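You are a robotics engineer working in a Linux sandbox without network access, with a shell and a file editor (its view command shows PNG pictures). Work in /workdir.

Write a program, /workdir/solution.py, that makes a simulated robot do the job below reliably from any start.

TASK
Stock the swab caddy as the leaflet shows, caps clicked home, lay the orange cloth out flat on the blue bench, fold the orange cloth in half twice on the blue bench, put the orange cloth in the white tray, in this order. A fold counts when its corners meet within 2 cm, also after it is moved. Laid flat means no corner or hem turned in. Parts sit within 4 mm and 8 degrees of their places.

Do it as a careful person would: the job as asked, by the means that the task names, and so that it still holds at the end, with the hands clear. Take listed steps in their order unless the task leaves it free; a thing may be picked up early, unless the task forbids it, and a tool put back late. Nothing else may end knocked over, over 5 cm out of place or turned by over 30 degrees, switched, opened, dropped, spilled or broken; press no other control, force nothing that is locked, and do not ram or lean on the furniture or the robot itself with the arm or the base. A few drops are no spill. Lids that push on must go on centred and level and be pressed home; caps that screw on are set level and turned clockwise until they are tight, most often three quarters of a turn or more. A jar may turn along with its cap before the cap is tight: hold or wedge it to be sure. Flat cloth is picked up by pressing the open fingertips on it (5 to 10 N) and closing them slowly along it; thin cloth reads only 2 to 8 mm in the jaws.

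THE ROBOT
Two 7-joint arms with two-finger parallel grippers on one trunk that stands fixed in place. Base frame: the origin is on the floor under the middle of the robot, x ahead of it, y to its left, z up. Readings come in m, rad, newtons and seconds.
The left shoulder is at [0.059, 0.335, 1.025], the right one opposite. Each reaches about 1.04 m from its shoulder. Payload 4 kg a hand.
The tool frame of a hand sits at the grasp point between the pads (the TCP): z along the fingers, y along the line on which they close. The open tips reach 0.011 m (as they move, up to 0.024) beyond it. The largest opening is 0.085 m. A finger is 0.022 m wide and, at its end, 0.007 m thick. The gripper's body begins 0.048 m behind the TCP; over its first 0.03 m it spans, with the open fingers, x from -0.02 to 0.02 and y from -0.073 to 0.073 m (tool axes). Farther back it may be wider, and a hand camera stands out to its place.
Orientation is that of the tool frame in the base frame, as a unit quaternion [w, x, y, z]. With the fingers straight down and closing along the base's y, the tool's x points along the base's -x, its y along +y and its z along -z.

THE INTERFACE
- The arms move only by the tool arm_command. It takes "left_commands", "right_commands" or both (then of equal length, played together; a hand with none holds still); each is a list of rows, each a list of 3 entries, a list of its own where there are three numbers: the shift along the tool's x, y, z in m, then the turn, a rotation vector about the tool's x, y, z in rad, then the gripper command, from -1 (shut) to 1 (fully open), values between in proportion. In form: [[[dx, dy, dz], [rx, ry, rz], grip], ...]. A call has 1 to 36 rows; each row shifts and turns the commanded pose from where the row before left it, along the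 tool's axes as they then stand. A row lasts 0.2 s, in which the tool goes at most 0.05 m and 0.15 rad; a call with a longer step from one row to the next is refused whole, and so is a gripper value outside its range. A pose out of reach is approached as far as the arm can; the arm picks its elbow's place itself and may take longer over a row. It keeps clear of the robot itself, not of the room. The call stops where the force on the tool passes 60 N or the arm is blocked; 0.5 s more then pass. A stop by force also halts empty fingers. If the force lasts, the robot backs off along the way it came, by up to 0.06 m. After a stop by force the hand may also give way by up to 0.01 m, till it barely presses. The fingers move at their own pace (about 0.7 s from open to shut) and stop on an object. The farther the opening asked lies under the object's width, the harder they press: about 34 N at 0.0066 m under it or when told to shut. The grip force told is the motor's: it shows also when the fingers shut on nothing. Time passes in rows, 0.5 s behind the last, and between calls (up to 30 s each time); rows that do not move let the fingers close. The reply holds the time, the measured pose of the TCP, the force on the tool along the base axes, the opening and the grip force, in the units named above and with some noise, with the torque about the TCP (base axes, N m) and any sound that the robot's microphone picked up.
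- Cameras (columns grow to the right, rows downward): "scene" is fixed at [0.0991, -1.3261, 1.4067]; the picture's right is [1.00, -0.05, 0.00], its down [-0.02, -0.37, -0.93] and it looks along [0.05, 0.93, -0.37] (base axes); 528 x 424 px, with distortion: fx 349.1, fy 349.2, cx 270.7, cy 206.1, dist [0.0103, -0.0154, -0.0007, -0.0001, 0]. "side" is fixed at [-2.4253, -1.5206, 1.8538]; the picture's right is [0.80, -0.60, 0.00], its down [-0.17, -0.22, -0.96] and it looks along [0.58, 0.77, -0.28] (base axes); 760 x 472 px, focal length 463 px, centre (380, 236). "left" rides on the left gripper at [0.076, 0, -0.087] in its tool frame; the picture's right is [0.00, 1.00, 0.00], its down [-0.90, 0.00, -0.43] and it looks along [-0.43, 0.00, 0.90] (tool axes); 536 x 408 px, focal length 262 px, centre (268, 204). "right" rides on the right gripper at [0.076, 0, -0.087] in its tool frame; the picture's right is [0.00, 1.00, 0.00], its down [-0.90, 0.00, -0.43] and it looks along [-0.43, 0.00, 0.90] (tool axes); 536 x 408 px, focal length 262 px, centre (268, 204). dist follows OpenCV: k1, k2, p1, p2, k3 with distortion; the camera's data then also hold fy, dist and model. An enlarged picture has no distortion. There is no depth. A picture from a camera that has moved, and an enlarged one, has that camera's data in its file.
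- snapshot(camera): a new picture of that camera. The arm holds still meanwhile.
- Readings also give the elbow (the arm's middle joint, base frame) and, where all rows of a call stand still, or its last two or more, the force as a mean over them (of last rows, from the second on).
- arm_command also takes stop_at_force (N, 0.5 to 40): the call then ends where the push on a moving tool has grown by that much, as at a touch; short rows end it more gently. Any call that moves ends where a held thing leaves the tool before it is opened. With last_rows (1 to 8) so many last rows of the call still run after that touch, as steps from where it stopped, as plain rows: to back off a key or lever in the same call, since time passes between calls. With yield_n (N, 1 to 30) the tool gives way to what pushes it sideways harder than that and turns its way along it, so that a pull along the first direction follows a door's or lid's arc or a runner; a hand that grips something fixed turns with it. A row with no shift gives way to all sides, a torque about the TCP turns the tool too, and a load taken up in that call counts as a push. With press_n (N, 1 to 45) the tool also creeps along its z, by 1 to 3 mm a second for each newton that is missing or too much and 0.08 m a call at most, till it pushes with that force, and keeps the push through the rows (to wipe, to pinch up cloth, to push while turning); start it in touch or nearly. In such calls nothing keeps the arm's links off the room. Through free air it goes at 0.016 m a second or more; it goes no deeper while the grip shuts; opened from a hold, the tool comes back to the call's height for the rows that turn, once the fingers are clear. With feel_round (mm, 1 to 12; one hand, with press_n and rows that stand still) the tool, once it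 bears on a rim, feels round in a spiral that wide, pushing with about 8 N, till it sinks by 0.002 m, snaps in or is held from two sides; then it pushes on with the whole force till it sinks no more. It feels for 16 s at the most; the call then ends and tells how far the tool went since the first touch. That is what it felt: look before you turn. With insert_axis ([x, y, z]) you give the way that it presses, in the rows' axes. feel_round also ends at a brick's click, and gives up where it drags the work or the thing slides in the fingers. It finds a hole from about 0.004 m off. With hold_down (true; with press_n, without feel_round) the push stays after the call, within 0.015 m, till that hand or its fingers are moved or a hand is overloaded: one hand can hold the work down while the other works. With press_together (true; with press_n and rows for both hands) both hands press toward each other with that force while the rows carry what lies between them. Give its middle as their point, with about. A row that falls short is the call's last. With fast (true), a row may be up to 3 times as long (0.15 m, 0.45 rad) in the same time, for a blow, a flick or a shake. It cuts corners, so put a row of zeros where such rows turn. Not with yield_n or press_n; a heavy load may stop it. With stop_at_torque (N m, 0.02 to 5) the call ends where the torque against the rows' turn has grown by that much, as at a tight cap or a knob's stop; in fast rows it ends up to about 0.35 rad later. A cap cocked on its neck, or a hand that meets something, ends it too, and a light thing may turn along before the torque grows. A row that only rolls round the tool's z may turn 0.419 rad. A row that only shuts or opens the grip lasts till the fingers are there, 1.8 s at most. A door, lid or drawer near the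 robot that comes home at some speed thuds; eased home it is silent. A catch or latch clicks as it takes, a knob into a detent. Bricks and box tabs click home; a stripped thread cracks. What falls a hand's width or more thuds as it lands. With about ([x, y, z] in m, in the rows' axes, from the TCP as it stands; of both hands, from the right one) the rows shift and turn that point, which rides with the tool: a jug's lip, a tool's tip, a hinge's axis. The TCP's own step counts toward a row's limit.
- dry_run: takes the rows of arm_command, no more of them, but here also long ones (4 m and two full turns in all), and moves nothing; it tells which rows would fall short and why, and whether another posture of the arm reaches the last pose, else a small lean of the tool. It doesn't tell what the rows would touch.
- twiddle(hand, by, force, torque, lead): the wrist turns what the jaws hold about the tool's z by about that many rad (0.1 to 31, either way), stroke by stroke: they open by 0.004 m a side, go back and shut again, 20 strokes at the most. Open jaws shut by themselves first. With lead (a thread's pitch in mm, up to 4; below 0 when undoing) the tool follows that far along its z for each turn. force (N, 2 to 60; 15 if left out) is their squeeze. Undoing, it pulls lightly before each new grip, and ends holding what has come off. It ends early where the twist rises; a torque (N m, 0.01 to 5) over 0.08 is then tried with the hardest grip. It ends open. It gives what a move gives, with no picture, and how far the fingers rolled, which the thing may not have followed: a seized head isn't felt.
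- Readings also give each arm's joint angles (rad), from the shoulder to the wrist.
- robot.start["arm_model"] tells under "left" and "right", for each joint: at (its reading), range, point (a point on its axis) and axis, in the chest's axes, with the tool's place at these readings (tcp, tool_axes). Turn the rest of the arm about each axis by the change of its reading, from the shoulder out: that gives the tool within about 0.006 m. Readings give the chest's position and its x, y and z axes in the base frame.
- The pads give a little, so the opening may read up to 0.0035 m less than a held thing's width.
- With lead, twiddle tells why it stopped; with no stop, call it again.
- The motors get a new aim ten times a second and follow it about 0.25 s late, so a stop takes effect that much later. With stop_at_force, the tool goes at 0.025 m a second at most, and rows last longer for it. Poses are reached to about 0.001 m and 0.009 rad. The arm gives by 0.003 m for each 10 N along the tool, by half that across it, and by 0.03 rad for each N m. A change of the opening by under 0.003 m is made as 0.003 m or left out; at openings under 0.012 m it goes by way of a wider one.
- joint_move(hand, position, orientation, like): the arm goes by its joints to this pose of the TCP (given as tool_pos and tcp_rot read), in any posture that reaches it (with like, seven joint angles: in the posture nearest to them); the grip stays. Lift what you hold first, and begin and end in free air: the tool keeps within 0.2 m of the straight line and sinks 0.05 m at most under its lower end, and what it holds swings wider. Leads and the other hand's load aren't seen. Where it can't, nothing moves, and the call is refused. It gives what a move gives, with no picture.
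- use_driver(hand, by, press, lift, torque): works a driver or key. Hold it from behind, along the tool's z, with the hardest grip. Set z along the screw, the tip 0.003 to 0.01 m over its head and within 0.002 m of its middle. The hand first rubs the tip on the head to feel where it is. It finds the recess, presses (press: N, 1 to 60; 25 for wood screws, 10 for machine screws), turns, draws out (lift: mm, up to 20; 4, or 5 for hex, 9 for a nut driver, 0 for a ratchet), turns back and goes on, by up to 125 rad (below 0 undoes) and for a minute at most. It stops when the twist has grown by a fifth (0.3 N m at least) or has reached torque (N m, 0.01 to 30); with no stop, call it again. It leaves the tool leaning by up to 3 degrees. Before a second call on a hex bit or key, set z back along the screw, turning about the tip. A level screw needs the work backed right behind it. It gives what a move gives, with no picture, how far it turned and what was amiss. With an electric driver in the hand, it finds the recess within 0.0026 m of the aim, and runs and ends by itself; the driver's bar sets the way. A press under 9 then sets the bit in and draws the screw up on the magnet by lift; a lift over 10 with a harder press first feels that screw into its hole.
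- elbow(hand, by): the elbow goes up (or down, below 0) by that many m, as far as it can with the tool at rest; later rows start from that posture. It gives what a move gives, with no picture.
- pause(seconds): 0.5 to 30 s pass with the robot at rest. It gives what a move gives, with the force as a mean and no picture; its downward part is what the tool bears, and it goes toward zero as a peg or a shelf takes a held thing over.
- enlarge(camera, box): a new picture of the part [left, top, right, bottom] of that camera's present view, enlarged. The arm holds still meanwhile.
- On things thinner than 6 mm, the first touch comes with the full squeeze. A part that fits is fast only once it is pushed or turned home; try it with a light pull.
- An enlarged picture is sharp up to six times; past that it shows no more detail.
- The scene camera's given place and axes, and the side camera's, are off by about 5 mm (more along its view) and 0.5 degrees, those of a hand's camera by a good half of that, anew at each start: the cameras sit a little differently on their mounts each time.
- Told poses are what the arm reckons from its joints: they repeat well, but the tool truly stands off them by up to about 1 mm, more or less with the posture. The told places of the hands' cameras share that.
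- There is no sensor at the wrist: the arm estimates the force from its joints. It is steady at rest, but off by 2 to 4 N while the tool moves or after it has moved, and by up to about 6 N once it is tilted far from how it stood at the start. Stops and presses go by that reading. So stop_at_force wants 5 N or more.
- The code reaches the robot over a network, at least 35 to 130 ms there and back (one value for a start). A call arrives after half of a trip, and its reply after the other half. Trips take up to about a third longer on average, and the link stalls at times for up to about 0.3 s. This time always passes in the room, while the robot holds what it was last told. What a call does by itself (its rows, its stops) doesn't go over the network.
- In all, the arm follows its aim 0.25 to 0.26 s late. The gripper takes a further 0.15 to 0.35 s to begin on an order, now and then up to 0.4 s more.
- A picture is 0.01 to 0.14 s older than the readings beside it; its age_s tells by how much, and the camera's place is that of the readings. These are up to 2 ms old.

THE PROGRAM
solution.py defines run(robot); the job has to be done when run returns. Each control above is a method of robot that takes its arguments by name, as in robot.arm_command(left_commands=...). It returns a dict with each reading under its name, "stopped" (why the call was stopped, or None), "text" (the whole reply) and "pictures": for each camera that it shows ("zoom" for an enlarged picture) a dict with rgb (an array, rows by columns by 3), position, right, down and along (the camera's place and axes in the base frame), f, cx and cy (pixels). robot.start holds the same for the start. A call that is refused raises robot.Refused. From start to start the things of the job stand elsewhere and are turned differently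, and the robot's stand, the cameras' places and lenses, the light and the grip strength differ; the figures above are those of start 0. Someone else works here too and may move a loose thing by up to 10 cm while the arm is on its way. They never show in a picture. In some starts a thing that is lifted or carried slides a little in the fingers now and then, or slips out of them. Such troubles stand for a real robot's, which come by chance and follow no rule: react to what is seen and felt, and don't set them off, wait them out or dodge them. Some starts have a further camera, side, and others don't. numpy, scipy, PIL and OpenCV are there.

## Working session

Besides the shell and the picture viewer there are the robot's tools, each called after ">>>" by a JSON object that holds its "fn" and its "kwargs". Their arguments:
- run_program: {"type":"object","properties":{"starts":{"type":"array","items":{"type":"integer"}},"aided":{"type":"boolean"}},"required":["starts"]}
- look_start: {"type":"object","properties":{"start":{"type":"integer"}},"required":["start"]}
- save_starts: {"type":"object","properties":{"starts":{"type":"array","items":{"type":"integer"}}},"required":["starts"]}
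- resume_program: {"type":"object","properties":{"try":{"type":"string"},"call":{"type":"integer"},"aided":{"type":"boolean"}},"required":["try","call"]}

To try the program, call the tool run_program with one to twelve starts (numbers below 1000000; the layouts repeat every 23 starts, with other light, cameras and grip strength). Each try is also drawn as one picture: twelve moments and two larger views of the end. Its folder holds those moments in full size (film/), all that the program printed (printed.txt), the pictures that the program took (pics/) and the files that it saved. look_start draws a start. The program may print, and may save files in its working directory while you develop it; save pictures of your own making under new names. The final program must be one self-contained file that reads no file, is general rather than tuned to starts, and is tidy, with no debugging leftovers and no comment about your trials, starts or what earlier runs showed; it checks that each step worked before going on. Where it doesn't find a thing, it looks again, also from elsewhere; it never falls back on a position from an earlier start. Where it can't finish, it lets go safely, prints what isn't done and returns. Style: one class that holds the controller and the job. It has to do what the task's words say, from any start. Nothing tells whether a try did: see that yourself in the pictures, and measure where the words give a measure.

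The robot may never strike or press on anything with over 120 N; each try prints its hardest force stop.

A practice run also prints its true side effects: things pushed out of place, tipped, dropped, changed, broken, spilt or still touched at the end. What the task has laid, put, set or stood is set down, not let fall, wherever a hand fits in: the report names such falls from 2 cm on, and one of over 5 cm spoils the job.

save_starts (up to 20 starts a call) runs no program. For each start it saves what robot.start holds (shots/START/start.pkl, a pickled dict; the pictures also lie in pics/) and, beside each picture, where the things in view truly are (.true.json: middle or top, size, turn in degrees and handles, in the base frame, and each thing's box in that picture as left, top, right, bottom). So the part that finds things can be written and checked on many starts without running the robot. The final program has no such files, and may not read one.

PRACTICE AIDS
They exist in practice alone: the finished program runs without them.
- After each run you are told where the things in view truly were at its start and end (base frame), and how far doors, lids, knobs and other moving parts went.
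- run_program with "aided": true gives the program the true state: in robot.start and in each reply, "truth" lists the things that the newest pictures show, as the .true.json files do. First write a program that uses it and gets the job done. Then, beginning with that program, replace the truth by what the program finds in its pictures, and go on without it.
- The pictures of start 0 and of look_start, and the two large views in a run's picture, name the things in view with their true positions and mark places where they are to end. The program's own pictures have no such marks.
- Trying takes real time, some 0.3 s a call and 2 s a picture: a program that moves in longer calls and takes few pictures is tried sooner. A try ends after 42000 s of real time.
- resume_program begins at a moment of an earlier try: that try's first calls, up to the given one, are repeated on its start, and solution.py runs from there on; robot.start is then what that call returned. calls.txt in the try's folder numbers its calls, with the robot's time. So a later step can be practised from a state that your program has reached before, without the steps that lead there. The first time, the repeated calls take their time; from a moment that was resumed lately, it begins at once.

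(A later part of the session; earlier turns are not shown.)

>>> {"fn": "run_program", "kwargs": {"starts": [17,18,20,21], "aided": true}}

```text
start 17: the program ran to its end; ended at 333 s after 267 calls; force stops 0; side effects: none; picture: runs/024_start17/film.png
truly, at the start (base frame, m): alcohol spray middle [0.685, 0.375, 0.799], turned -90.0 degrees; swab tube middle [0.6, 0.375, 0.785], turned -90.0 degrees; swab tube middle [0.6, 0.325, 0.785], turned -90.0 degrees; inspection torch middle [0.685, 0.25, 0.79], turned -90.0 degrees; die brush middle [0.689, 0.19, 0.754], turned -90.0 degrees; test strip vial middle [0.733, 0.33, 0.776], turned -90.0 degrees; spray cap middle [0.685, 0.312, 0.762], turned -90.0 degrees; test swab middle [0.599, 0.258, 0.786], turned -90.0 degrees; test swab middle [0.602, 0.204, 0.786], turned -90.0 degrees; orange cloth middle [0.745, -0.081, 0.76], its own corners [[0.823, -0.037, 0.741], [0.801, -0.12, 0.741], [0.777, -0.111, 0.785], [0.708, 0.019, 0.741]], 24% lying open; blue bench top [0.81, 0.05, 0.74], turned -90.0 degrees; white tray top [0.69, -0.394, 0.744], turned -116.0 degrees; caddy board middle [0.71, 0.29, 0.769], turned -90.0 degrees; swab caddy middle [0.81, 0.29, 0.765], turned -90.0 degrees
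truly, at the end (base frame, m): alcohol spray middle [0.809, 0.358, 0.805], turned -90.0 degrees; swab tube middle [0.824, 0.306, 0.791], turned -90.0 degrees; swab tube middle [0.824, 0.26, 0.791], turned -93.0 degrees; inspection torch middle [0.825, 0.214, 0.796], turned -89.0 degrees; die brush middle [0.788, 0.236, 0.804], turned -89.0 degrees; test strip vial middle [0.789, 0.283, 0.782], turned -89.0 degrees; spray cap middle [0.809, 0.358, 0.847], turned -90.0 degrees; test swab middle [0.824, 0.306, 0.811], turned -90.0 degrees; test swab middle [0.824, 0.26, 0.811], turned -99.0 degrees; orange cloth middle [0.745, -0.081, 0.76], its own corners [[0.823, -0.037, 0.741], [0.801, -0.12, 0.741], [0.777, -0.111, 0.785], [0.708, 0.019, 0.741]], 24% lying open; blue bench top [0.81, 0.05, 0.74], turned -90.0 degrees; white tray top [0.69, -0.394, 0.744], turned -116.0 degrees; caddy board middle [0.71, 0.288, 0.769], turned -89.0 degrees; swab caddy middle [0.81, 0.289, 0.765], turned -89.0 degrees
truly, parts that move: pink mailer left outer wall turns from 90 (shut) to 0 (open) degrees: -0 at the start, -0 to -0 on the way, -0 at the end; pink mailer left inner wall turns from 90 (shut) to 0 (open) degrees: 0 at the start, 0 to 0 on the way, 0 at the end; pink mailer front wall turns from 90 (shut) to 0 (open) degrees: 0 at the start, 0 to 0 on the way, 0 at the end

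start 18: the program ran to its end; ended at 324 s after 273 calls; force stops 0; side effects: none; picture: runs/024_start18/film.png
truly, at the start (base frame, m): alcohol spray middle [0.685, 0.375, 0.799], turned -90.0 degrees; swab tube middle [0.6, 0.375, 0.785], turned -90.0 degrees; swab tube middle [0.6, 0.325, 0.785], turned -90.0 degrees; inspection torch middle [0.685, 0.25, 0.79], turned -90.0 degrees; die brush middle [0.689, 0.19, 0.754], turned -90.0 degrees; test strip vial middle [0.733, 0.33, 0.776], turned -90.0 degrees; spray cap middle [0.685, 0.312, 0.762], turned -90.0 degrees; test swab middle [0.603, 0.204, 0.786], turned -90.0 degrees; orange cloth middle [0.745, -0.082, 0.76], its own corners [[0.823, -0.037, 0.741], [0.801, -0.12, 0.741], [0.777, -0.111, 0.785], [0.708, 0.019, 0.741]], 24% lying open; blue bench top [0.81, 0.05, 0.74], turned -90.0 degrees; white tray top [0.66, -0.36, 0.744], turned -107.0 degrees; cloth tray middle [0.66, -0.36, 0.752], turned -107.0 degrees
truly, at the end (base frame, m): alcohol spray middle [0.809, 0.357, 0.805], turned -90.0 degrees; swab tube middle [0.823, 0.305, 0.791], turned -90.0 degrees; swab tube middle [0.823, 0.259, 0.791], turned -89.0 degrees; inspection torch middle [0.823, 0.213, 0.796], turned -89.0 degrees; die brush middle [0.787, 0.235, 0.804], turned -90.0 degrees; test strip vial middle [0.788, 0.282, 0.782], turned -89.0 degrees; spray cap middle [0.809, 0.357, 0.847], turned -90.0 degrees; test swab middle [0.823, 0.305, 0.811], turned -90.0 degrees; test swab middle [0.823, 0.259, 0.811], turned -91.0 degrees; orange cloth middle [0.745, -0.082, 0.76], its own corners [[0.823, -0.037, 0.741], [0.801, -0.12, 0.741], [0.777, -0.111, 0.785], [0.708, 0.019, 0.741]], 24%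 lying open; blue bench top [0.81, 0.05, 0.74], turned -90.0 degrees; white tray top [0.66, -0.36, 0.744], turned -107.0 degrees; caddy board middle [0.71, 0.288, 0.769], turned -89.0 degrees; swab caddy middle [0.809, 0.289, 0.765], turned -90.0 degrees; cloth tray middle [0.66, -0.36, 0.752], turned -107.0 degrees; caddy leaflet middle [0.99, 0.384, 0.873], turned -89.0 degrees
truly, parts that move: pink mailer back wall turns from 90 (shut) to 0 (open) degrees: -0 at the start, -0 to -0 on the way, -0 at the end; pink mailer right front ear turns from 90 (shut) to 0 (open) degrees: -0 at the start, -0 to -0 on the way, -0 at the end

start 20: the program ran to its end; ended at 318 s after 264 calls; force stops 0; side effects: none; picture: runs/024_start20/film.png
truly, at the start (base frame, m): alcohol spray middle [0.685, 0.375, 0.799], turned -90.0 degrees; swab tube middle [0.6, 0.375, 0.785], turned -90.0 degrees; swab tube middle [0.6, 0.325, 0.785], turned -90.0 degrees; inspection torch middle [0.685, 0.25, 0.79], turned -90.0 degrees; die brush middle [0.689, 0.19, 0.754], turned -90.0 degrees; test strip vial middle [0.733, 0.33, 0.776], turned -90.0 degrees; spray cap middle [0.685, 0.312, 0.762], turned -90.0 degrees; test swab middle [0.6, 0.257, 0.786], turned -90.0 degrees; test swab middle [0.603, 0.204, 0.786], turned -90.0 degrees; orange cloth middle [0.745, -0.082, 0.76], its own corners [[0.823, -0.037, 0.741], [0.801, -0.12, 0.741], [0.777, -0.111, 0.785], [0.708, 0.019, 0.741]], 24% lying open; blue bench top [0.81, 0.05, 0.74], turned -90.0 degrees; white tray top [0.687, -0.416, 0.744], turned -79.0 degrees; cloth tray middle [0.687, -0.416, 0.752], turned -79.0 degrees
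truly, at the end (base frame, m): alcohol spray middle [0.81, 0.357, 0.805], turned -88.0 degrees; swab tube middle [0.824, 0.305, 0.791], turned -90.0 degrees; swab tube middle [0.824, 0.259, 0.791], turned -92.0 degrees; inspection torch middle [0.825, 0.213, 0.796], turned -89.0 degrees; die brush middle [0.788, 0.236, 0.804], turned -90.0 degrees; test strip vial middle [0.79, 0.281, 0.782], turned -89.0 degrees; spray cap middle [0.81, 0.357, 0.847], turned -89.0 degrees; test swab middle [0.824, 0.305, 0.811], turned -91.0 degrees; test swab middle [0.824, 0.259, 0.811], turned -90.0 degrees; orange cloth middle [0.745, -0.082, 0.76], its own corners [[0.823, -0.037, 0.741], [0.801, -0.12, 0.741], [0.777, -0.111, 0.785], [0.708, 0.019, 0.741]], 24% lying open; blue bench top [0.81, 0.05, 0.74], turned -90.0 degrees; white tray top [0.687, -0.416, 0.744], turned -79.0 degrees; caddy board middle [0.71, 0.288, 0.769], turned -90.0 degrees; swab caddy middle [0.81, 0.289, 0.765], turned -90.0 degrees; cloth tray middle [0.687, -0.416, 0.752], turned -79.0 degrees
truly, parts that move: pink mailer left inner wall turns from 90 (shut) to 0 (open) degrees: 0 at the start, 0 to 0 on the way, 0 at the end; pink mailer left outer wall turns from 90 (shut) to 0 (open) degrees: -0 at the start, -0 to -0 on the way, -0 at the end

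start 21: the program ran to its end; ended at 333 s after 279 calls; force stops 0; side effects: none; picture: runs/024_start21/film.png
truly, at the start (base frame, m): alcohol spray middle [0.685, 0.375, 0.799], turned -90.0 degrees; swab tube middle [0.6, 0.375, 0.785], turned -90.0 degrees; swab tube middle [0.6, 0.325, 0.785], turned -90.0 degrees; inspection torch middle [0.685, 0.25, 0.79], turned -90.0 degrees; die brush middle [0.689, 0.19, 0.754], turned -90.0 degrees; test strip vial middle [0.733, 0.33, 0.776], turned -90.0 degrees; spray cap middle [0.685, 0.312, 0.762], turned -90.0 degrees; test swab middle [0.599, 0.258, 0.786], turned -90.0 degrees; test swab middle [0.602, 0.204, 0.786], turned -90.0 degrees; orange cloth middle [0.745, -0.081, 0.76], its own corners [[0.823, -0.037, 0.741], [0.801, -0.12, 0.741], [0.777, -0.111, 0.785], [0.708, 0.019, 0.741]], 24% lying open; blue bench top [0.81, 0.05, 0.74], turned -90.0 degrees; white tray top [0.689, -0.409, 0.744], turned -104.0 degrees; caddy board middle [0.71, 0.29, 0.769], turned -90.0 degrees; swab caddy middle [0.81, 0.29, 0.765], turned -90.0 degrees
truly, at the end (base frame, m): alcohol spray middle [0.809, 0.357, 0.805], turned -90.0 degrees; swab tube middle [0.823, 0.306, 0.791], turned -89.0 degrees; swab tube middle [0.824, 0.26, 0.791], turned -90.0 degrees; inspection torch middle [0.824, 0.213, 0.796], turned -89.0 degrees; die brush middle [0.788, 0.236, 0.804], turned -90.0 degrees; test strip vial middle [0.789, 0.282, 0.782], turned -89.0 degrees; spray cap middle [0.808, 0.357, 0.847], turned -90.0 degrees; test swab middle [0.823, 0.306, 0.811], turned -91.0 degrees; test swab middle [0.824, 0.26, 0.811], turned -75.0 degrees; orange cloth middle [0.745, -0.081, 0.76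], its own corners [[0.823, -0.037, 0.741], [0.801, -0.12, 0.741], [0.777, -0.111, 0.785], [0.708, 0.019, 0.741]], 24% lying open; blue bench top [0.81, 0.05, 0.74], turned -90.0 degrees; white tray top [0.689, -0.409, 0.744], turned -104.0 degrees; caddy board middle [0.71, 0.289, 0.769], turned -90.0 degrees; swab caddy middle [0.81, 0.29, 0.765], turned -89.0 degrees
truly, parts that move: pink mailer left outer wall turns from 90 (shut) to 0 (open) degrees: -0 at the start, -0 to -0 on the way, -0 at the end; pink mailer left inner wall turns from 90 (shut) to 0 (open) degrees: 0 at the start, 0 to 0 on the way, 0 at the end
```

```bash
cd /workdir; ls; wc -l src/*; cat src/1_geometry.py
```

```text
__pycache__
base.py
build.sh
cad.py
ed.py
kin.py
lg.sh
mont.py
old
pics
runs
shots
solution.py
src
start0
summ.py
t.py
tl.py
v
x_cad.py
  164 src/1_geometry.py
  291 src/2_caddy.py
   99 src/4_robot.py
  348 src/5_stock.py
   13 src/9_end.py
   57 src/dev.py
  915 src/lib.py
 1887 total
"""Stocks the swab caddy, lays the orange cloth flat, folds it twice and puts it in the tray."""
from types import SimpleNamespace

import cv2
import numpy as np
from scipy import ndimage
from scipy.optimize import least_squares
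from scipy.spatial.transform import Rotation

HANDS = ("left", "right")
SIDE = {"left": 1.0, "right": -1.0}
UP = np.array([0.0, 0.0, 1.0])
FINGERS_DOWN = Rotation.from_euler("x", np.pi)
ELBOW_UP = [-0.1, 0.5, -0.6, 1.4, 0.3, 1.1, -0.5]
WRIST_BEHIND_TCP = 0.3095
WRIST_REACH = 0.722
CAMERA_IN_TOOL = np.array([0.076, 0.0, -0.087])
CAMERA_PITCH = 25.5
FULL_OPENING = 0.085
TOUCH_FORCE = 6.0


class Unfinished(Exception):
    """A step that could not be completed."""


# ---------------------------------------------------------------- geometry

def heading(degrees):
    angle = np.radians(degrees)
    return np.stack([np.cos(angle), np.sin(angle)], -1)


def bearing(vector):
    return float(np.degrees(np.arctan2(vector[1], vector[0])))


def length(vector):
    return np.linalg.norm(vector, axis=-1)


def unit(vector):
    return vector / (length(vector)[..., None] + 1e-12)


def at_height(xy, z):
    xy = np.asarray(xy, float)[..., :2]
    return np.concatenate([xy, np.broadcast_to(z, xy.shape[:-1])[..., None]], -1)


def grid(xs, ys):
    return np.stack(np.meshgrid(xs, ys, indexing="ij"), -1).reshape(-1, 2)


def ramp(value, low, high):
    return np.clip((value - low) / (high - low), 0.0, 1.0)


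def attitude(spin, lean=0.0, toward=None):
    """A hand's attitude: its spin about the vertical and the lean of its fingers along x and y, in degrees."""
    return np.r_[spin, lean * heading(spin if toward is None else toward)]


def spin_along(direction):
    """The spin that turns the camera's side of the hand this way, within what the wrist can turn."""
    return (bearing(direction) + 205) % 360 - 205


def rotation_of(angles):
    lean = Rotation.from_rotvec([angles[2], -angles[1], 0.0], degrees=True)
    return lean * Rotation.from_euler("z", angles[0], degrees=True) * FINGERS_DOWN


def attitude_of(rotation):
    fingers = rotation.apply(UP)
    lean = np.degrees(np.arctan2(length(fingers[:2]), -fingers[2])) * heading(bearing(fingers))
    upright = Rotation.from_rotvec([lean[1], -lean[0], 0.0], degrees=True).inv() * rotation
    return np.r_[bearing(upright.apply([1.0, 0.0, 0.0])), lean]


def shoulder(hand):
    return np.array([0.059, 0.335 * SIDE[hand], 1.025])


def overreach(hand, position, angles):
    """By how much this pose lies beyond the arm's reach; below zero if it is within."""
    return length(position - WRIST_BEHIND_TCP * rotation_of(angles).apply(UP) - shoulder(hand)) - WRIST_REACH


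def within_reach(hand, position, angles):
    """This pose, with the fingers leaned outward as far as the arm needs to reach it."""
    outward = np.r_[0.0, unit((position - shoulder(hand))[:2])]
    trials = [angles + extra * outward for extra in range(0, 60, 2)]
    return position, next((trial for trial in trials if overreach(hand, position, trial) < -0.005), trials[-1])


def fingertip_depth(opening):
    """How far the fingertips stand beyond the TCP at this opening."""
    return np.sqrt(0.0575 ** 2 - (opening / 2 - 0.0057) ** 2) - 0.033


def hand_points(opening):
    """Points on the fingers, the gripper's body and its camera, in the tool frame."""
    half, tip = opening / 2, fingertip_depth(opening)
    profile = np.array([(0.011, half + 0.0075, tip), (0.011, half + 0.0075, tip - 0.018),
                        (0.011, half + 0.014, tip - 0.022), (0.0135, half + 0.016, tip - 0.037),
                        (0.0135, half + 0.031, tip - 0.048), (0.02, 0.069, -0.068), (0.02, 0.069, -0.09)])
    points = []
    for x, y, z in np.linspace(profile[:-1], profile[1:], 4).reshape(-1, 3):
        ys = np.linspace(half if z > tip - 0.045 else 0.0, y, 3)
        points.append(at_height(grid([-x, 0.0, x], np.r_[ys, -ys]), z))
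    for z in np.arange(-0.07, -0.32, -0.025):
        points.append(at_height((0.04 if z > -0.14 else 0.05) * heading(np.arange(0, 360, 30)), z))
    for z in (-0.11, -0.077):
        points.append(at_height(grid([0.056, 0.076, 0.096], np.linspace(-0.045, 0.045, 5)), z))
    return np.concatenate(points)


def clearance(points, obstacles):
    """The least distance of these points from upright cylinders, given as rows of x, y, radius and top."""
    beside = length(points[:, None, :2] - obstacles[:, :2]) - obstacles[:, 2]
    return np.maximum(beside, points[:, 2:] - obstacles[:, 3]).min()


def viewpoint(target, angles, distance, row):
    """The TCP position from which a hand's camera sees the target at this distance and picture row."""
    pitch = np.radians(CAMERA_PITCH) + np.arctan((row - 204) / 262)
    return target - rotation_of(angles).apply(CAMERA_IN_TOOL + distance * np.array([-np.sin(pitch), 0, np.cos(pitch)]))


# ---------------------------------------------------------------- pictures

def view_of(picture, mount):
    """A picture with its camera's place, corrected by the shift and turn of the camera on its mount."""
    axes = np.array([picture["right"], picture["down"], picture["along"]], float).T
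    return SimpleNamespace(
        picture=picture, rgb=picture["rgb"], f=picture["f"], centre=np.array([picture["cx"], picture["cy"]]),
        position=np.array(picture["position"]) + axes @ mount[:3],
        axes=axes @ Rotation.from_rotvec(mount[3:]).as_matrix())


def project(view, points):
    local = (np.asarray(points) - view.position) @ view.axes
    return view.centre + view.f * local[..., :2] / np.maximum(local[..., 2:], 1e-3)


def on_plane(view, pixels, z):
    rays = at_height((np.asarray(pixels, float) - view.centre) / view.f, 1.0) @ view.axes.T
    return view.position + rays * ((z - view.position[2]) / rays[..., 2])[..., None]


def sample(view, image, points):
    """The image's values where these points show; nan outside it."""
    if image.ndim == 3:
        return np.stack([sample(view, image[..., c], points) for c in range(image.shape[2])], -1)
    pixels = project(view, points) - 0.5
    return ndimage.map_coordinates(image, [pixels[..., 1], pixels[..., 0]], np.float32, order=1, cval=np.nan)


def above_fingers(view):
    """A mask of the picture's rows that the hand's own fingers never cover."""
    rows = (np.arange(view.rgb.shape[0]) - view.centre[1]) / view.f < 0.12
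    return np.repeat(rows[:, None], view.rgb.shape[1], 1)
```

```bash
cd /workdir; cat src/4_robot.py src/9_end.py src/dev.py build.sh tl.py ed.py lg.sh
```

```text
class Job:
    """The controller of both arms and the job that they do."""

    def __init__(self, robot):
        self.robot = robot
        self.state = robot.start
        self.opening = {hand: FULL_OPENING for hand in HANDS}
        self.mount = {hand: np.zeros(6) for hand in HANDS}
        self.clicked = False
        self.caddy = None
        self.grey = None
        self.bench = None
        self.loose = []
        self.holders = []
        self.stocked = []
        self.held = None

    # ------------------------------------------------------------ moving

    def pose(self, hand):
        w, x, y, z = self.state[hand + "_tcp_rot"]
        return np.array(self.state[hand + "_tool_pos"]), attitude_of(Rotation.from_quat([x, y, z, w]))

    def row(self, hand, shift=(0, 0, 0), turn=(0, 0, 0)):
        grip = float(np.clip(2 * self.opening[hand] / FULL_OPENING - 1, -1, 1))
        return [[float(value) for value in shift], [float(value) for value in turn], grip]

    def play(self, rows, **options):
        """Plays the rows of one or both hands; False if the call was stopped."""
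        for first in range(0, len(next(iter(rows.values()))), 36):
            commands = {hand + "_commands": rows[hand][first:first + 36] for hand in rows}
            self.state = self.robot.arm_command(**commands, **options)
            self.clicked = self.clicked or "snap" in str(self.state.get("heard"))
            if self.state["stopped"]:
                return False
        return True

    def move_both(self, *stages, step=0.04, **options):
        """Moves through stages, each of which gives some hands a position and an attitude."""
        poses = {hand: self.pose(hand) for stage in stages for hand in stage}
        rows = {hand: [] for hand in poses}
        for stage in stages:
            goals = {**poses, **stage}
            count = max(max(length(np.subtract(goals[hand][0], poses[hand][0])) / step,
                            length(goals[hand][1] - poses[hand][1]) / min(7.5, 250 * step), 1) for hand in poses)
            count = int(np.ceil(count))
            for hand in poses:
                shift = np.subtract(goals[hand][0], poses[hand][0]) / count
                turns = [rotation_of(angles) for angles in np.linspace(poses[hand][1], goals[hand][1], count + 1)]
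                rows[hand] += [self.row(hand, before.inv().apply(shift), (before.inv() * after).as_rotvec())
                               for before, after in zip(turns, turns[1:])]
            poses = goals
        return self.play(rows, **options)

    def move(self, hand, *poses, **options):
        return self.move_both(*[{hand: pose} for pose in poses], **options)

    def shift(self, hand, offset, **options):
        position, angles = self.pose(hand)
        return self.move(hand, (position + offset, angles), **options)

    def feel(self, hand, position, angles, force=TOUCH_FORCE):
        """Moves slowly toward a pose; False if the hand met something on the way."""
        return self.move(hand, (position, angles), step=0.005, stop_at_force=force)

    def travel(self, hand, position, angles, over):
        """Goes to a pose by way of a height that clears whatever stands on the bench."""
        here, now = self.pose(hand)
        way = [within_reach(hand, at_height(point, over), turn)
               for point, turn in ((here, now), (position, angles)) if point[2] < over - 0.005]
        return self.move(hand, *way, (position, angles))

    def set_opening(self, hands, opening):
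        self.opening.update({hand: opening for hand in hands})
        self.play({hand: [self.row(hand)] for hand in hands})

    def get_ready(self, hand):
        """Brings the hand before its shoulder, camera outward, in a posture that is free to turn both ways."""
        x, y, z, w = rotation_of(attitude(0, 10)).as_quat()
        self.state = self.robot.joint_move(hand=hand, position=[0.52, 0.28 * SIDE[hand], 1.02],
                                           orientation=[float(value) for value in (w, x, y, z)], like=ELBOW_UP)

    # ------------------------------------------------------------ looking

    def look(self, hand, target=None, radius=None):
        """A picture from the hand at rest, enlarged around the target if there is one."""
        self.state = self.robot.pause(seconds=0.5)
        if target is None:
            return view_of(self.robot.snapshot(camera=hand)["pictures"][hand], self.mount[hand])
        position, angles = self.pose(hand)
        local = rotation_of(angles).inv().apply(target - position) - CAMERA_IN_TOOL
        c, s = heading(CAMERA_PITCH)
        depth = local @ [-s, 0, c]
        half = np.clip(262 * radius / depth, 34, 204) * np.array([536 / 408, 1])
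        middle = np.clip([268, 204] + 262 * np.array([local[1], local @ [-c, 0, -s]]) / depth, half, [536, 408] - half)
        box = [int(round(value)) for value in np.r_[middle - half, middle + half]]
        return view_of(self.robot.enlarge(camera=hand, box=box)["pictures"]["zoom"], self.mount[hand])

    # ------------------------------------------------------------ the job

    def run(self):
        try:
            self.stock_caddy()
        except Unfinished as reason:
            print("Not done:", reason)
        self.move("left", ([0.6, 0.29, 1.04], attitude(0, 20)))
        self.look("left")


def run(robot):
    Job(robot).run()


# ======================= development harness =======================
import pickle as _pk, sys as _sys, time as _time, functools as _ft, traceback as _tb
np.set_printoptions(precision=4, suppress=True, linewidth=200)
_LOG = open('log.txt', 'w', buffering=1)
_STACK = []
def _fmt(v):
    if isinstance(v, SimpleNamespace):
        if hasattr(v, 'rgb'): return '<view>'
        return '{' + ' '.join(f'{k}={_fmt(x)}' for k, x in vars(v).items()) + '}'
    if isinstance(v, np.ndarray): return np.array2string(v, precision=4).replace('\n', '') if v.size < 13 else f'<{v.shape}>'
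    if isinstance(v, (tuple, list)): return '(' + ', '.join(map(_fmt, v)) + ')' if len(v) < 13 else f'<{len(v)} items>'
    if isinstance(v, dict): return '<pic>' if 'rgb' in v else '{' + ' '.join(f'{k}:{_fmt(x)}' for k, x in v.items()) + '}'
    if isinstance(v, (float, np.floating)): return f'{v:.4g}'
    if callable(v): return '<f>'
    return str(v)
def note(*a): print('  ' * len(_STACK) + ' '.join(map(_fmt, a)), file=_LOG)
class _Proxy:
    def __init__(s, robot): s._r = robot; s.start = robot.start; s.Refused = robot.Refused; s.n = DEV.get('first', 0); s.truth = robot.start.get('truth'); s.job = None
    def __getattr__(s, name):
        def call(**k):
            r = getattr(s._r, name)(**k); s.n += 1
            if r.get('truth'): s.truth = r['truth']
            if name in ('snapshot', 'enlarge'):
                p = r['pictures']['zoom' if name == 'enlarge' else k['camera']]; tag = '%04d_%s' % (s.n, _STACK[-1] if _STACK else 'top')
                _pk.dump(dict(pic=p, truth=r.get('truth'), cam=k['camera'], job={a: b for a, b in vars(s.job).items() if a != 'robot' and a != 'state'}, state={a: b for a, b in s.job.state.items() if a != 'pictures'}), open(tag + '.pkl', 'wb'))
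                note('#%d' % s.n, 'pic', tag); DEV.get('on_pic', lambda *a: 0)(s, r)
            elif name != 'pause' and 'time' in r:
                hs = [h for h in HANDS if h + '_commands' in k or k.get('hand') == h]
                note('#%d' % s.n, 't%.1f' % r['time'], *['%s %s F%s op %.4f' % (h[0], r[h + '_tool_pos'], r[h + '_force'], r[h + '_opening']) for h in hs],
                     *['%s=%s' % (a, _fmt(b)) for a, b in k.items() if a in ('stop_at_force', 'press_n', 'feel_round')], ('STOP ' + r['stopped'][:70]) if r['stopped'] else '', ('HEARD ' + str(r['heard'])) if r.get('heard') else '')
            return r
        return call
def _trace(f, name):
    @_ft.wraps(f)
    def g(*a, **k):
        note('>', name, *[x for x in a if not isinstance(x, Job)]); _STACK.append(name)
        try: r = f(*a, **k)
        finally: _STACK.pop()
        note('<', name, r); DEV.get('after_' + name, lambda *a: 0)(r, *a); return r
    return g
def _trace1(f, name):
    def g(*a, **k):
        r = f(*a, **k); note('=', name, [x for x in a if isinstance(x, (str, bool))], r); return r
    return g
DEV = {}
def _install():
    quiet = {'pose', 'row', 'play', 'move', 'move_both', 'shift', 'feel', 'travel', 'set_opening', 'look', 'seat', 'obstacles', 'hold_position', 'room', 'holds', 'note_grip', 'tell_colours', 'run', '__init__'} | DEV.get('quiet', set())
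    for n, f in list(vars(Job).items()):
        if callable(f) and n not in quiet: setattr(Job, n, _trace(f, n))
    for n in ['fit_caddy', 'find_part', 'find_rim', 'find_held'] + DEV.get('loud', []): globals()[n] = _trace1(globals()[n], n)
def run(robot):
    _install(); p = _Proxy(robot); job = Job(p); p.job = job
    try: DEV.get('main', Job.run)(job)
    except Exception:
        note(_tb.format_exc()); raise
#!/bin/bash
# build.sh           -> clean solution.py
# build.sh dev [x.py] -> with the logging harness (and an experiment file)
cd /workdir; cat src/[0-9]*.py > src/lib.py
if [ "$1" = dev ]; then cat src/lib.py src/dev.py $2 > solution.py; else cp src/lib.py solution.py; fi
python3 -m py_compile solution.py && wc -l solution.py
import sys,pickle,glob,time; sys.path.insert(0,'src')
from lib import *
np.set_printoptions(precision=1,suppress=True,linewidth=190)
def ld(f):
    d=pickle.load(open(f,'rb')); d['view']=view_of(d['pic'],d['job']['mount'][d['cam']] if d['cam'] in HANDS else np.zeros(6)); return d
def sheet(ims,cols,scale=1,out='v/m.png'):
    h=max(i.shape[0] for i in ims); w=max(i.shape[1] for i in ims); ims=[np.pad(i,((0,h-i.shape[0]),(0,w-i.shape[1]),(0,0))) for i in ims]
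    ims+=[np.zeros_like(ims[0])]*(-len(ims)%cols)
    M=np.vstack([np.hstack(ims[i:i+cols]) for i in range(0,len(ims),cols)])
    cv2.imwrite(out,cv2.resize(M[...,::-1],None,fx=scale,fy=scale,interpolation=cv2.INTER_AREA))
def label(im,t):
    im=im.copy(); cv2.putText(im,t,(3,16),0,0.55,(0,0,0),3); cv2.putText(im,t,(3,16),0,0.55,(255,255,0),1); return im
def sub(f,a,b):
    s=open('src/'+f).read(); assert s.count(a)==1,(f,s.count(a),a); open('src/'+f,'w').write(s.replace(a,b))
def between(f,a,b,new):
    s=open('src/'+f).read(); i=s.index(a); j=s.index(b,i+1) if b else len(s); open('src/'+f,'w').write(s[:i]+new+s[j:])
#!/bin/bash
# lg.sh run from_call to_call
awk -v a=$2 -v b=$3 '{ if (match($0,/#[0-9]+/)) n=substr($0,RSTART+1,RLENGTH-1)+0 } n>=a && n<=b' runs/$1/log.txt | grep -v -E "pic [0-9]|= find_part|= fit_caddy|< (survey|let_go|sight True)|> (sight|plan_transfer|track_caddy|locate)|< track_caddy True" | sed -E 's/^ +//; s/stopped in row ([0-9]+) \((left|right) hand\): /r\1 /; s/the force on the tool changed.*as much/force/; s/\{kind=([a-z]+) foot=(\[[^]]*\]) axis=(\[[^]]*\])[^}]*\}/{\1 \2 \3}/g; s/  +/ /g' | cut -c1-${W:-150}
```

```bash
cd /workdir; cat src/5_stock.py
```

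```text
    # ------------------------------------------------------------ finding the caddy and its parts

    def find_caddy(self, hand):
        """Finds the caddy, feels its height and calibrates the hand's camera on its edges."""
        for y in (0.3, 0.05, 0.55):
            self.move(hand, ([0.6, y * SIDE[hand], 1.04], attitude(0, 20)))
            view = self.look(hand)
            self.caddy = rough_caddy(view, np.arange(0.66, 0.9, 0.015))
            if self.caddy is not None:
                break
        else:
            raise Unfinished("the caddy was not found")
        pictures = [view.picture]
        for spin in (80, 0, -80):
            angles = attitude(spin, 22, 0)
            self.move(hand, (viewpoint(self.caddy[:3], angles, 0.27, 120), angles))
            pictures.append(self.look(hand, self.caddy[:3], 0.12).picture)
        self.caddy, self.mount[hand], _ = fit_caddy(pictures, self.caddy, self.mount[hand], True, True)
        angles = attitude(self.caddy[3], 20)
        edge = rotation_of(angles).apply([-0.011, 0, fingertip_depth(0)])
        spot = from_caddy(self.caddy, [-0.018, 0.028]) - edge
        self.opening[hand] = 0.0
        self.travel(hand, spot + 0.03 * UP, angles, self.caddy[2] + 0.15)
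        if self.feel(hand, spot - 0.025 * UP, angles):
            raise Unfinished("the caddy was not felt where it was seen")
        self.caddy[2] = self.pose(hand)[0][2] + edge[2]
        self.caddy, self.mount[hand], _ = fit_caddy(pictures, self.caddy, self.mount[hand], True)
        self.bench = self.caddy[2] - CADDY_HEIGHT - BOARD_THICKNESS
        self.shift(hand, 0.03 * UP)

    def track_caddy(self, view, hand):
        """Corrects the caddy's pose from a picture, and with it what stands on its board; False if it is unclear."""
        caddy, _, share = fit_caddy([view.picture], self.caddy, self.mount[hand])
        if share < 0.3:
            rough = rough_caddy(view, [self.caddy[2]])
            if rough is not None:
                caddy, _, share = fit_caddy([view.picture], rough, self.mount[hand])
        if share < 0.3:
            return False
        for thing in self.loose:
            thing.foot = at_height(from_caddy(caddy, to_caddy(self.caddy, thing.foot)), thing.foot[2])
        self.caddy = caddy
        return True

    def seat(self, kind, hole):
        """Where a part's foot is once it is home."""
        return from_caddy(self.caddy, HOLES[hole]) + (PARTS[kind].seat - HOLE_DEPTH) * UP

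    def survey(self, hand, aside=0.0):
        """Looks from three sides for the parts that are not in the caddy yet."""
        middle = from_caddy(self.caddy, BOARD_MIDDLE) + [-0.025, aside, 0]
        self.opening[hand] = FULL_OPENING
        views = []
        for tilt in (0, 25, -25):
            angles = np.array([0.0, 16.0, tilt])
            self.travel(hand, viewpoint(middle, angles, 0.38, 135), angles, self.bench + 0.2)
            views.append(self.look(hand, middle, 0.19))
        if not aside:
            self.track_caddy(views[0], hand)
            self.grey = board_grey(views[0], self.caddy)
        spots = on_ground(self.caddy, middle[:2] + grid(np.arange(-0.16, 0.2, 0.003), np.arange(-0.24, 0.24, 0.003)))
        spots = spots[(np.abs(to_caddy(self.caddy, spots)) > np.add(CADDY_HALF, 0.005)).any(1)]
        for view in views:
            self.tell_colours(view)
            for image in view.maps.values():
                image *= above_fingers(view)
            for kind, hole in self.stocked:
                blank_out(view, kind, self.seat(kind, hole), UP)
        self.loose = []
        for kind in PARTS:
            for _ in range(sum(step[0] == kind and step not in self.stocked for step in LEAFLET)):
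                trials = [find_part(views, kind, spots, lying) for lying in (False, True)]
                thing = max(trials, key=lambda trial: trial.score - 0.1 * trial.lying)
                if thing.score > 0.35:
                    self.loose.append(thing)
                    for view in views:
                        blank_out(view, kind, thing.foot, thing.axis)
        self.holders = self.holders or [(to_caddy(self.caddy, thing.foot), PARTS[thing.kind].holder)
                                        for thing in self.loose if PARTS[thing.kind].holder and not thing.lying]

    def tell_colours(self, view):
        """Gives a picture its colour maps, allowing for its exposure."""
        ground = view.rgb[..., 1][above_fingers(view) & ~yellow_mask(view.rgb)]
        exposure = np.clip(np.median(ground) / self.grey[1], 0.75, 1.1) if len(ground) else 1.0
        view.maps = colour_maps(view, self.grey * exposure)

    def locate(self, hand, kind):
        """A loose part of this kind: the one last seen, else one found on the board or beside it."""
        for aside in (None, 0.0, -0.25, 0.2):
            if aside is not None:
                self.survey(hand, aside)
            things = [thing for thing in self.loose if thing.kind == kind]
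            if things:
                return max(things, key=lambda thing: thing.foot[1])
        raise Unfinished(f"the {kind} was not found")

    def sight(self, hand, thing):
        """Corrects a part's pose from close by; False if it is no longer there."""
        part = PARTS[thing.kind]
        if thing.lying:
            view = self.look(hand, thing.foot + part.length / 2 * thing.axis, part.length / 2 + 0.015)
            self.tell_colours(view)
            middle = thing.foot + sum(part.bands[0][:2]) / 2 * thing.axis
            spots = on_ground(self.caddy, middle[:2] + grid(*[np.arange(-0.01, 0.0101, 0.002)] * 2))
            found = find_part([view], thing.kind, spots, True)
            if found.score < 0.5 or found.axis @ thing.axis < 0.9:
                return False
            thing.foot, thing.axis = found.foot, found.axis
            return True
        view = self.look(hand, thing.foot + part.length * UP, part.width / 2 + 0.016)
        foot = find_rim(view, thing.kind, thing.foot, 0.008)
        thing.foot = thing.foot if foot is None else foot
        return foot is not None

    def is_home(self, hand, kind, hole):
        """Whether the part is seen in its place in the caddy."""
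        seat, angles = self.seat(kind, hole), attitude(0, 20)
        top = seat + PARTS[kind].length * UP
        self.travel(hand, viewpoint(top, angles, 0.19, 120), angles, self.bench + 0.18)
        view = self.look(hand, top - 0.015 * UP, 0.04)
        if PARTS[kind].rims:
            return find_rim(view, kind, seat, 0.005) is not None
        self.tell_colours(view)
        return find_part([view], kind, seat + at_height(grid([-0.002, 0.002], [-0.002, 0.002]), 0.0), False).score > 0.3

    # ------------------------------------------------------------ stocking the caddy

    def obstacles(self, but=None):
        """What stands on the bench, as upright cylinders: rows of x, y, radius and top."""
        ground = self.caddy[2] - CADDY_HEIGHT
        rows = [np.r_[self.caddy[:2], 5.0, ground - 0.008]]
        rows += [np.r_[from_caddy(self.caddy, [0, y])[:2], 0.042, self.caddy[2]] for y in np.linspace(-0.07, 0.07, 5)]
        standing = [(kind, self.seat(kind, hole)) for kind, hole in self.stocked]
        for thing in self.loose:
            part = PARTS[thing.kind]
            if thing is but:
                continue
            if thing.lying:
                rows += [np.r_[(thing.foot + t * thing.axis)[:2], part.width / 2, thing.foot[2] + part.width / 2]
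                         for t in np.linspace(0, part.length, 8)]
            else:
                standing.append((thing.kind, thing.foot))
        rows += [np.r_[foot[:2], PARTS[kind].width / 2, foot[2] + PARTS[kind].length] for kind, foot in standing]
        rows += [np.r_[from_caddy(self.caddy, spot)[:2], 0.012, ground + top] for spot, top in self.holders]
        return np.array(rows)

    def hold_position(self, thing, foot, axis, angles):
        """The TCP position for holding a part that has this foot and axis."""
        part = PARTS[thing.kind]
        beyond = min(0.012, part.width / 2 - 0.0035) if thing.lying else 0.012
        return foot + part.grasp * axis - rotation_of(angles).apply(UP) * (fingertip_depth(part.width) - beyond)

    def room(self, hand, thing, foot, axis, angles, opening, obstacles):
        """How good a hold is, in mm: its clearance as far as that matters, less what it lacks in reach."""
        position = self.hold_position(thing, foot, axis, angles)
        others = obstacles[(length(obstacles[:, :2] - foot[:2]) > 0.006) | (obstacles[:, 2] > 0.03)]
        free = clearance(rotation_of(angles).apply(hand_points(opening)) + position, others)
        beyond = max(overreach(hand, position + rise * UP, angles) for rise in (0.0, 0.03 if thing.lying else 0.12))
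        return 1000 * (min(free, 0.004) - 0.004 - 2 * max(beyond, 0.0))

    def plan_transfer(self, hand, thing, seat, obstacles):
        """The hand's attitudes for taking and for seating a part, or None if no hold is free and within reach."""
        width = PARTS[thing.kind].width
        spins = self.caddy[3] + np.arange(-90, 91, 10)
        if thing.lying:
            takes = [(lean, spin_along(thing.axis), lean - 90) for lean in (80, 70, 60)]
        else:
            takes = [(lean, spin, lean) for lean in (20, 25, 30) for spin in spins]
        puts = {(lean, spin): self.room(hand, thing, seat, UP, attitude(spin, lean), width + 0.007, obstacles)
                for lean in {take[0] for take in takes}
                for spin in (self.caddy[3:] if thing.kind == "brush" else spins)}
        best_value, best = -np.inf, None
        for lean, spin, slant in takes:
            take = self.room(hand, thing, thing.foot, thing.axis, attitude(spin, slant), width + 0.012, obstacles)
            for (put_lean, put_spin), put in puts.items():
                value = take + put - abs(slant) / 3 - abs(put_spin) / 30 - abs(put_spin - spin) / 4 * (not thing.lying)
                if put_lean == lean and min(take, put) > -5 and value > best_value:
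                    best_value, best = value, (attitude(spin, slant), attitude(put_spin, lean))
        return best

    def take(self, hand, thing, angles):
        """Comes down on a part in stages, looking again at each, and grips it; False if that failed."""
        part = PARTS[thing.kind]

        def hold(rise=0.0):
            turn = (bearing(thing.axis) - angles[0] + 180) % 360 - 180 if thing.lying else 0.0
            aligned = attitude(angles[0] + turn, angles[1:] @ heading(angles[0]))
            return self.hold_position(thing, thing.foot, thing.axis, aligned) + rise * UP, aligned

        self.opening[hand] = part.width + 0.012
        over = self.bench + 0.16
        if thing.lying:
            lookout = attitude(angles[0], 15, 0)
            self.travel(hand, viewpoint(thing.foot + part.length / 2 * thing.axis, lookout, 0.24, 150), lookout, over)
            if not self.sight(hand, thing):
                return False
            self.move(hand, within_reach(hand, *hold(over - hold()[0][2])))
            rises = [0.03, 0.0]
        else:
            self.travel(hand, *hold(over - hold()[0][2]), over)
            if not self.sight(hand, thing):
                return False
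            rises = [rise for rise in (part.length - part.grasp + 0.03, 0.0) if hold(rise)[0][2] < over - 0.02]
        for rise in rises:
            self.move(hand, (at_height(hold()[0], self.pose(hand)[0][2]), self.pose(hand)[1]))
            self.feel(hand, *hold(rise))
            if self.pose(hand)[0][2] > hold(rise + 0.006)[0][2]:
                return False
            if (rise or not thing.lying) and not self.sight(hand, thing):
                return False
        if not thing.lying:
            self.move(hand, hold())
        self.set_opening([hand], 0.0)
        self.note_grip(hand, thing.foot, thing.axis)
        return self.holds(hand, thing.kind)

    def holds(self, hand, kind):
        return -0.005 < self.state[hand + "_opening"] - PARTS[kind].width < 0.003

    def note_grip(self, hand, foot, axis):
        """Remembers how the held part sits in the tool frame."""
        position, angles = self.pose(hand)
        self.held = rotation_of(angles).inv().apply([foot - position, axis])

    def carry(self, hand, thing, foot, angles):
        """Carries the held part's foot to a place, no higher than its way needs; False if it was lost."""
        here, now = self.pose(hand)
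        position = foot - rotation_of(angles).apply(self.held[0])
        obstacles = self.obstacles(thing)
        points = np.r_[hand_points(PARTS[thing.kind].width), body_points(thing.kind, *self.held)]
        for over in np.arange(max(here[2] + 0.02, position[2]), here[2] + 0.3, 0.005):
            way = [within_reach(hand, at_height(here, over), now), within_reach(hand, at_height(position, over), angles)]
            if all(clearance(rotation_of(pose[3:]).apply(points) + pose[:3], obstacles) > 0.008
                   for pose in np.linspace(np.concatenate(way[0]), np.concatenate(way[1]), 16)):
                break
        self.move(hand, (here + 0.012 * UP, now), *way, (position, angles), step=0.025)
        return self.holds(hand, thing.kind)

    def set_down(self, hand, thing, foot, angles):
        """Sets the held part down with its foot here and lets go."""
        if self.carry(hand, thing, foot + (PARTS[thing.kind].holder * (not thing.lying) + 0.01) * UP, angles):
            self.feel(hand, foot - rotation_of(angles).apply(self.held[0]) - 0.015 * UP, angles)
        self.let_go(hand, thing.kind)

    def let_go(self, hand, kind):
        """Opens just enough to free the part and withdraws."""
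        self.set_opening([hand], max(PARTS[kind].width + 0.007, self.opening[hand]))
        position, angles = self.pose(hand)
        position = position + 0.02 * UP - 0.03 * rotation_of(angles).apply(UP) * (length(angles[1:]) > 45)
        self.move(hand, (position, angles), within_reach(hand, at_height(position, self.bench + 0.18), angles))

    def bring_nearer(self, hand, thing, seat):
        """Lays a lying part at a free spot from which it can be stood up in the caddy."""
        part, obstacles = PARTS[thing.kind], self.obstacles(thing)
        slant = max((0, 10, -10, 20, -20, 30, -30, 40, -40), key=lambda lean: self.room(
            hand, thing, thing.foot, thing.axis, attitude(spin_along(thing.axis), lean), part.width + 0.012, obstacles))
        axis, angles = at_height(heading(self.caddy[3]), 0.0), attitude(self.caddy[3], slant)
        spots = from_caddy(self.caddy, grid([-0.16, -0.13], np.arange(-0.2, 0.21, 0.01)))
        for spot in spots[np.argsort(length(spots - thing.foot))]:
            ends = on_ground(self.caddy, body_points(thing.kind, spot - part.grasp * axis, axis, margin=0.003))
            laid = SimpleNamespace(kind=thing.kind, axis=axis, lying=True,
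                                   foot=at_height(spot - part.grasp * axis, ends[0, 2] + part.width / 2))
            if (np.ptp(ends[:, 2]) == 0 and clearance(ends, obstacles[1:]) > 0.005
                    and self.room(hand, laid, laid.foot, axis, angles, part.width + 0.007, obstacles) > -3
                    and self.plan_transfer(hand, laid, seat, obstacles)):
                if self.take(hand, thing, attitude(spin_along(thing.axis), slant)):
                    self.set_down(hand, thing, laid.foot, angles)
                return
        raise Unfinished(f"there is no room to take the {thing.kind}")

    def aim(self, hand, thing, hole, angles):
        """From beside its hole, the pose that seats the held part, by what the camera shows of both."""
        part, seat = PARTS[thing.kind], self.seat(thing.kind, hole)
        if not thing.lying:
            self.track_caddy(self.look(hand), hand)
            seat = self.seat(thing.kind, hole)
            position, now = self.pose(hand)
            top = position + rotation_of(now).apply(self.held[0] + part.length * self.held[1])
            view = self.look(hand, (top + seat + (part.mouth - part.seat) * UP) / 2, 0.04)
            self.note_grip(hand, *find_held(view, thing.kind, top - part.length * UP, at_height(heading(now[0]), 0.0)))
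            host = find_rim(view, part.host, self.seat(part.host, hole), 0.004) if part.host else None
            seat = seat if host is None else at_height(host, seat[2])
        upright = Rotation.from_rotvec(np.cross(rotation_of(angles).apply(self.held[1]), UP)) * rotation_of(angles)
        return seat - upright.apply(self.held[0]), attitude_of(upright)

    def insert(self, hand, thing, hole, angles):
        """Lowers the held part into its place, trying beside it where it catches; False if it did not get home."""
        part = PARTS[thing.kind]
        depth = part.mouth - part.seat
        beside = (depth + 0.012) * UP - at_height(0.018 * heading(angles[0]), 0.0)
        self.clicked = False
        for nudge in 0.001 * np.array([(0, 0), (0, 0), (1.5, 0), (-1.5, 0), (0, 1.5), (0, -1.5), (3, 0), (-3, 0)]):
            if not self.carry(hand, thing, self.seat(thing.kind, hole) + beside, angles):
                return False
            home, upright = self.aim(hand, thing, hole, angles)
            home[:2] += nudge
            for _ in range(2):
                self.move(hand, (home + (depth + 0.012) * UP, upright))
            for force in (TOUCH_FORCE, 11):
                if self.pose(hand)[0][2] > home[2] + 0.003:
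                    self.feel(hand, home - 0.025 * UP, upright, force)
            if thing.lying and self.pose(hand)[0][2] > home[2] + depth / 2:
                self.play({hand: [self.row(hand)] * 3}, press_n=8, feel_round=5,
                          insert_axis=rotation_of(upright).inv().apply(-UP).tolist())
            if self.pose(hand)[0][2] < home[2] + depth / 2:
                if not part.host or self.press_home(hand) or self.pose(hand)[0][2] < home[2] + 0.001:
                    return True
            self.move(hand, (at_height(self.pose(hand)[0], home[2] + depth + 0.012), upright), step=0.015)
        return False

    def press_home(self, hand):
        """Pushes the held cap straight down, giving way sideways, till it clicks; False if it did not."""
        to_tool = rotation_of(self.pose(hand)[1]).inv()
        pushed = np.zeros(3)
        while not self.clicked and pushed[2] > -0.05 and self.state[hand + "_force"][2] < 48:
            push = at_height(np.clip(0.0005 * np.array(self.state[hand + "_force"][:2]), -0.003, 0.003), -0.007)
            if not self.play({hand: [self.row(hand, to_tool.apply(push)), self.row(hand), self.row(hand)]}):
                return self.clicked
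            pushed += push
        self.play({hand: [self.row(hand, to_tool.apply(-pushed / 4))] * 4})
        return self.clicked

    def stock_part(self, hand, kind, hole):
        """One attempt at one step of the leaflet; True if the part is then seen in its place."""
        thing = self.locate(hand, kind)
        plan = self.plan_transfer(hand, thing, self.seat(kind, hole), self.obstacles(thing))
        done = False
        if plan is not None:
            taken = self.take(hand, thing, plan[0])
            if taken and not self.insert(hand, thing, hole, plan[1]) and self.holds(hand, kind):
                self.set_down(hand, thing, thing.foot, plan[0])
            else:
                self.let_go(hand, kind)
                done = taken and self.is_home(hand, kind, hole)
        elif thing.lying:
            self.bring_nearer(hand, thing, self.seat(kind, hole))
        self.loose = [other for other in self.loose if done and other is not thing]
        return done

    def stock_caddy(self):
        hand = "left"
        self.get_ready(hand)
        self.find_caddy(hand)
        for kind, hole in LEAFLET:
            if not any(self.stock_part(hand, kind, hole) for _ in range(6)):
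                raise Unfinished(f"the {kind} is not home in the caddy")
            self.stocked.append((kind, hole))
```

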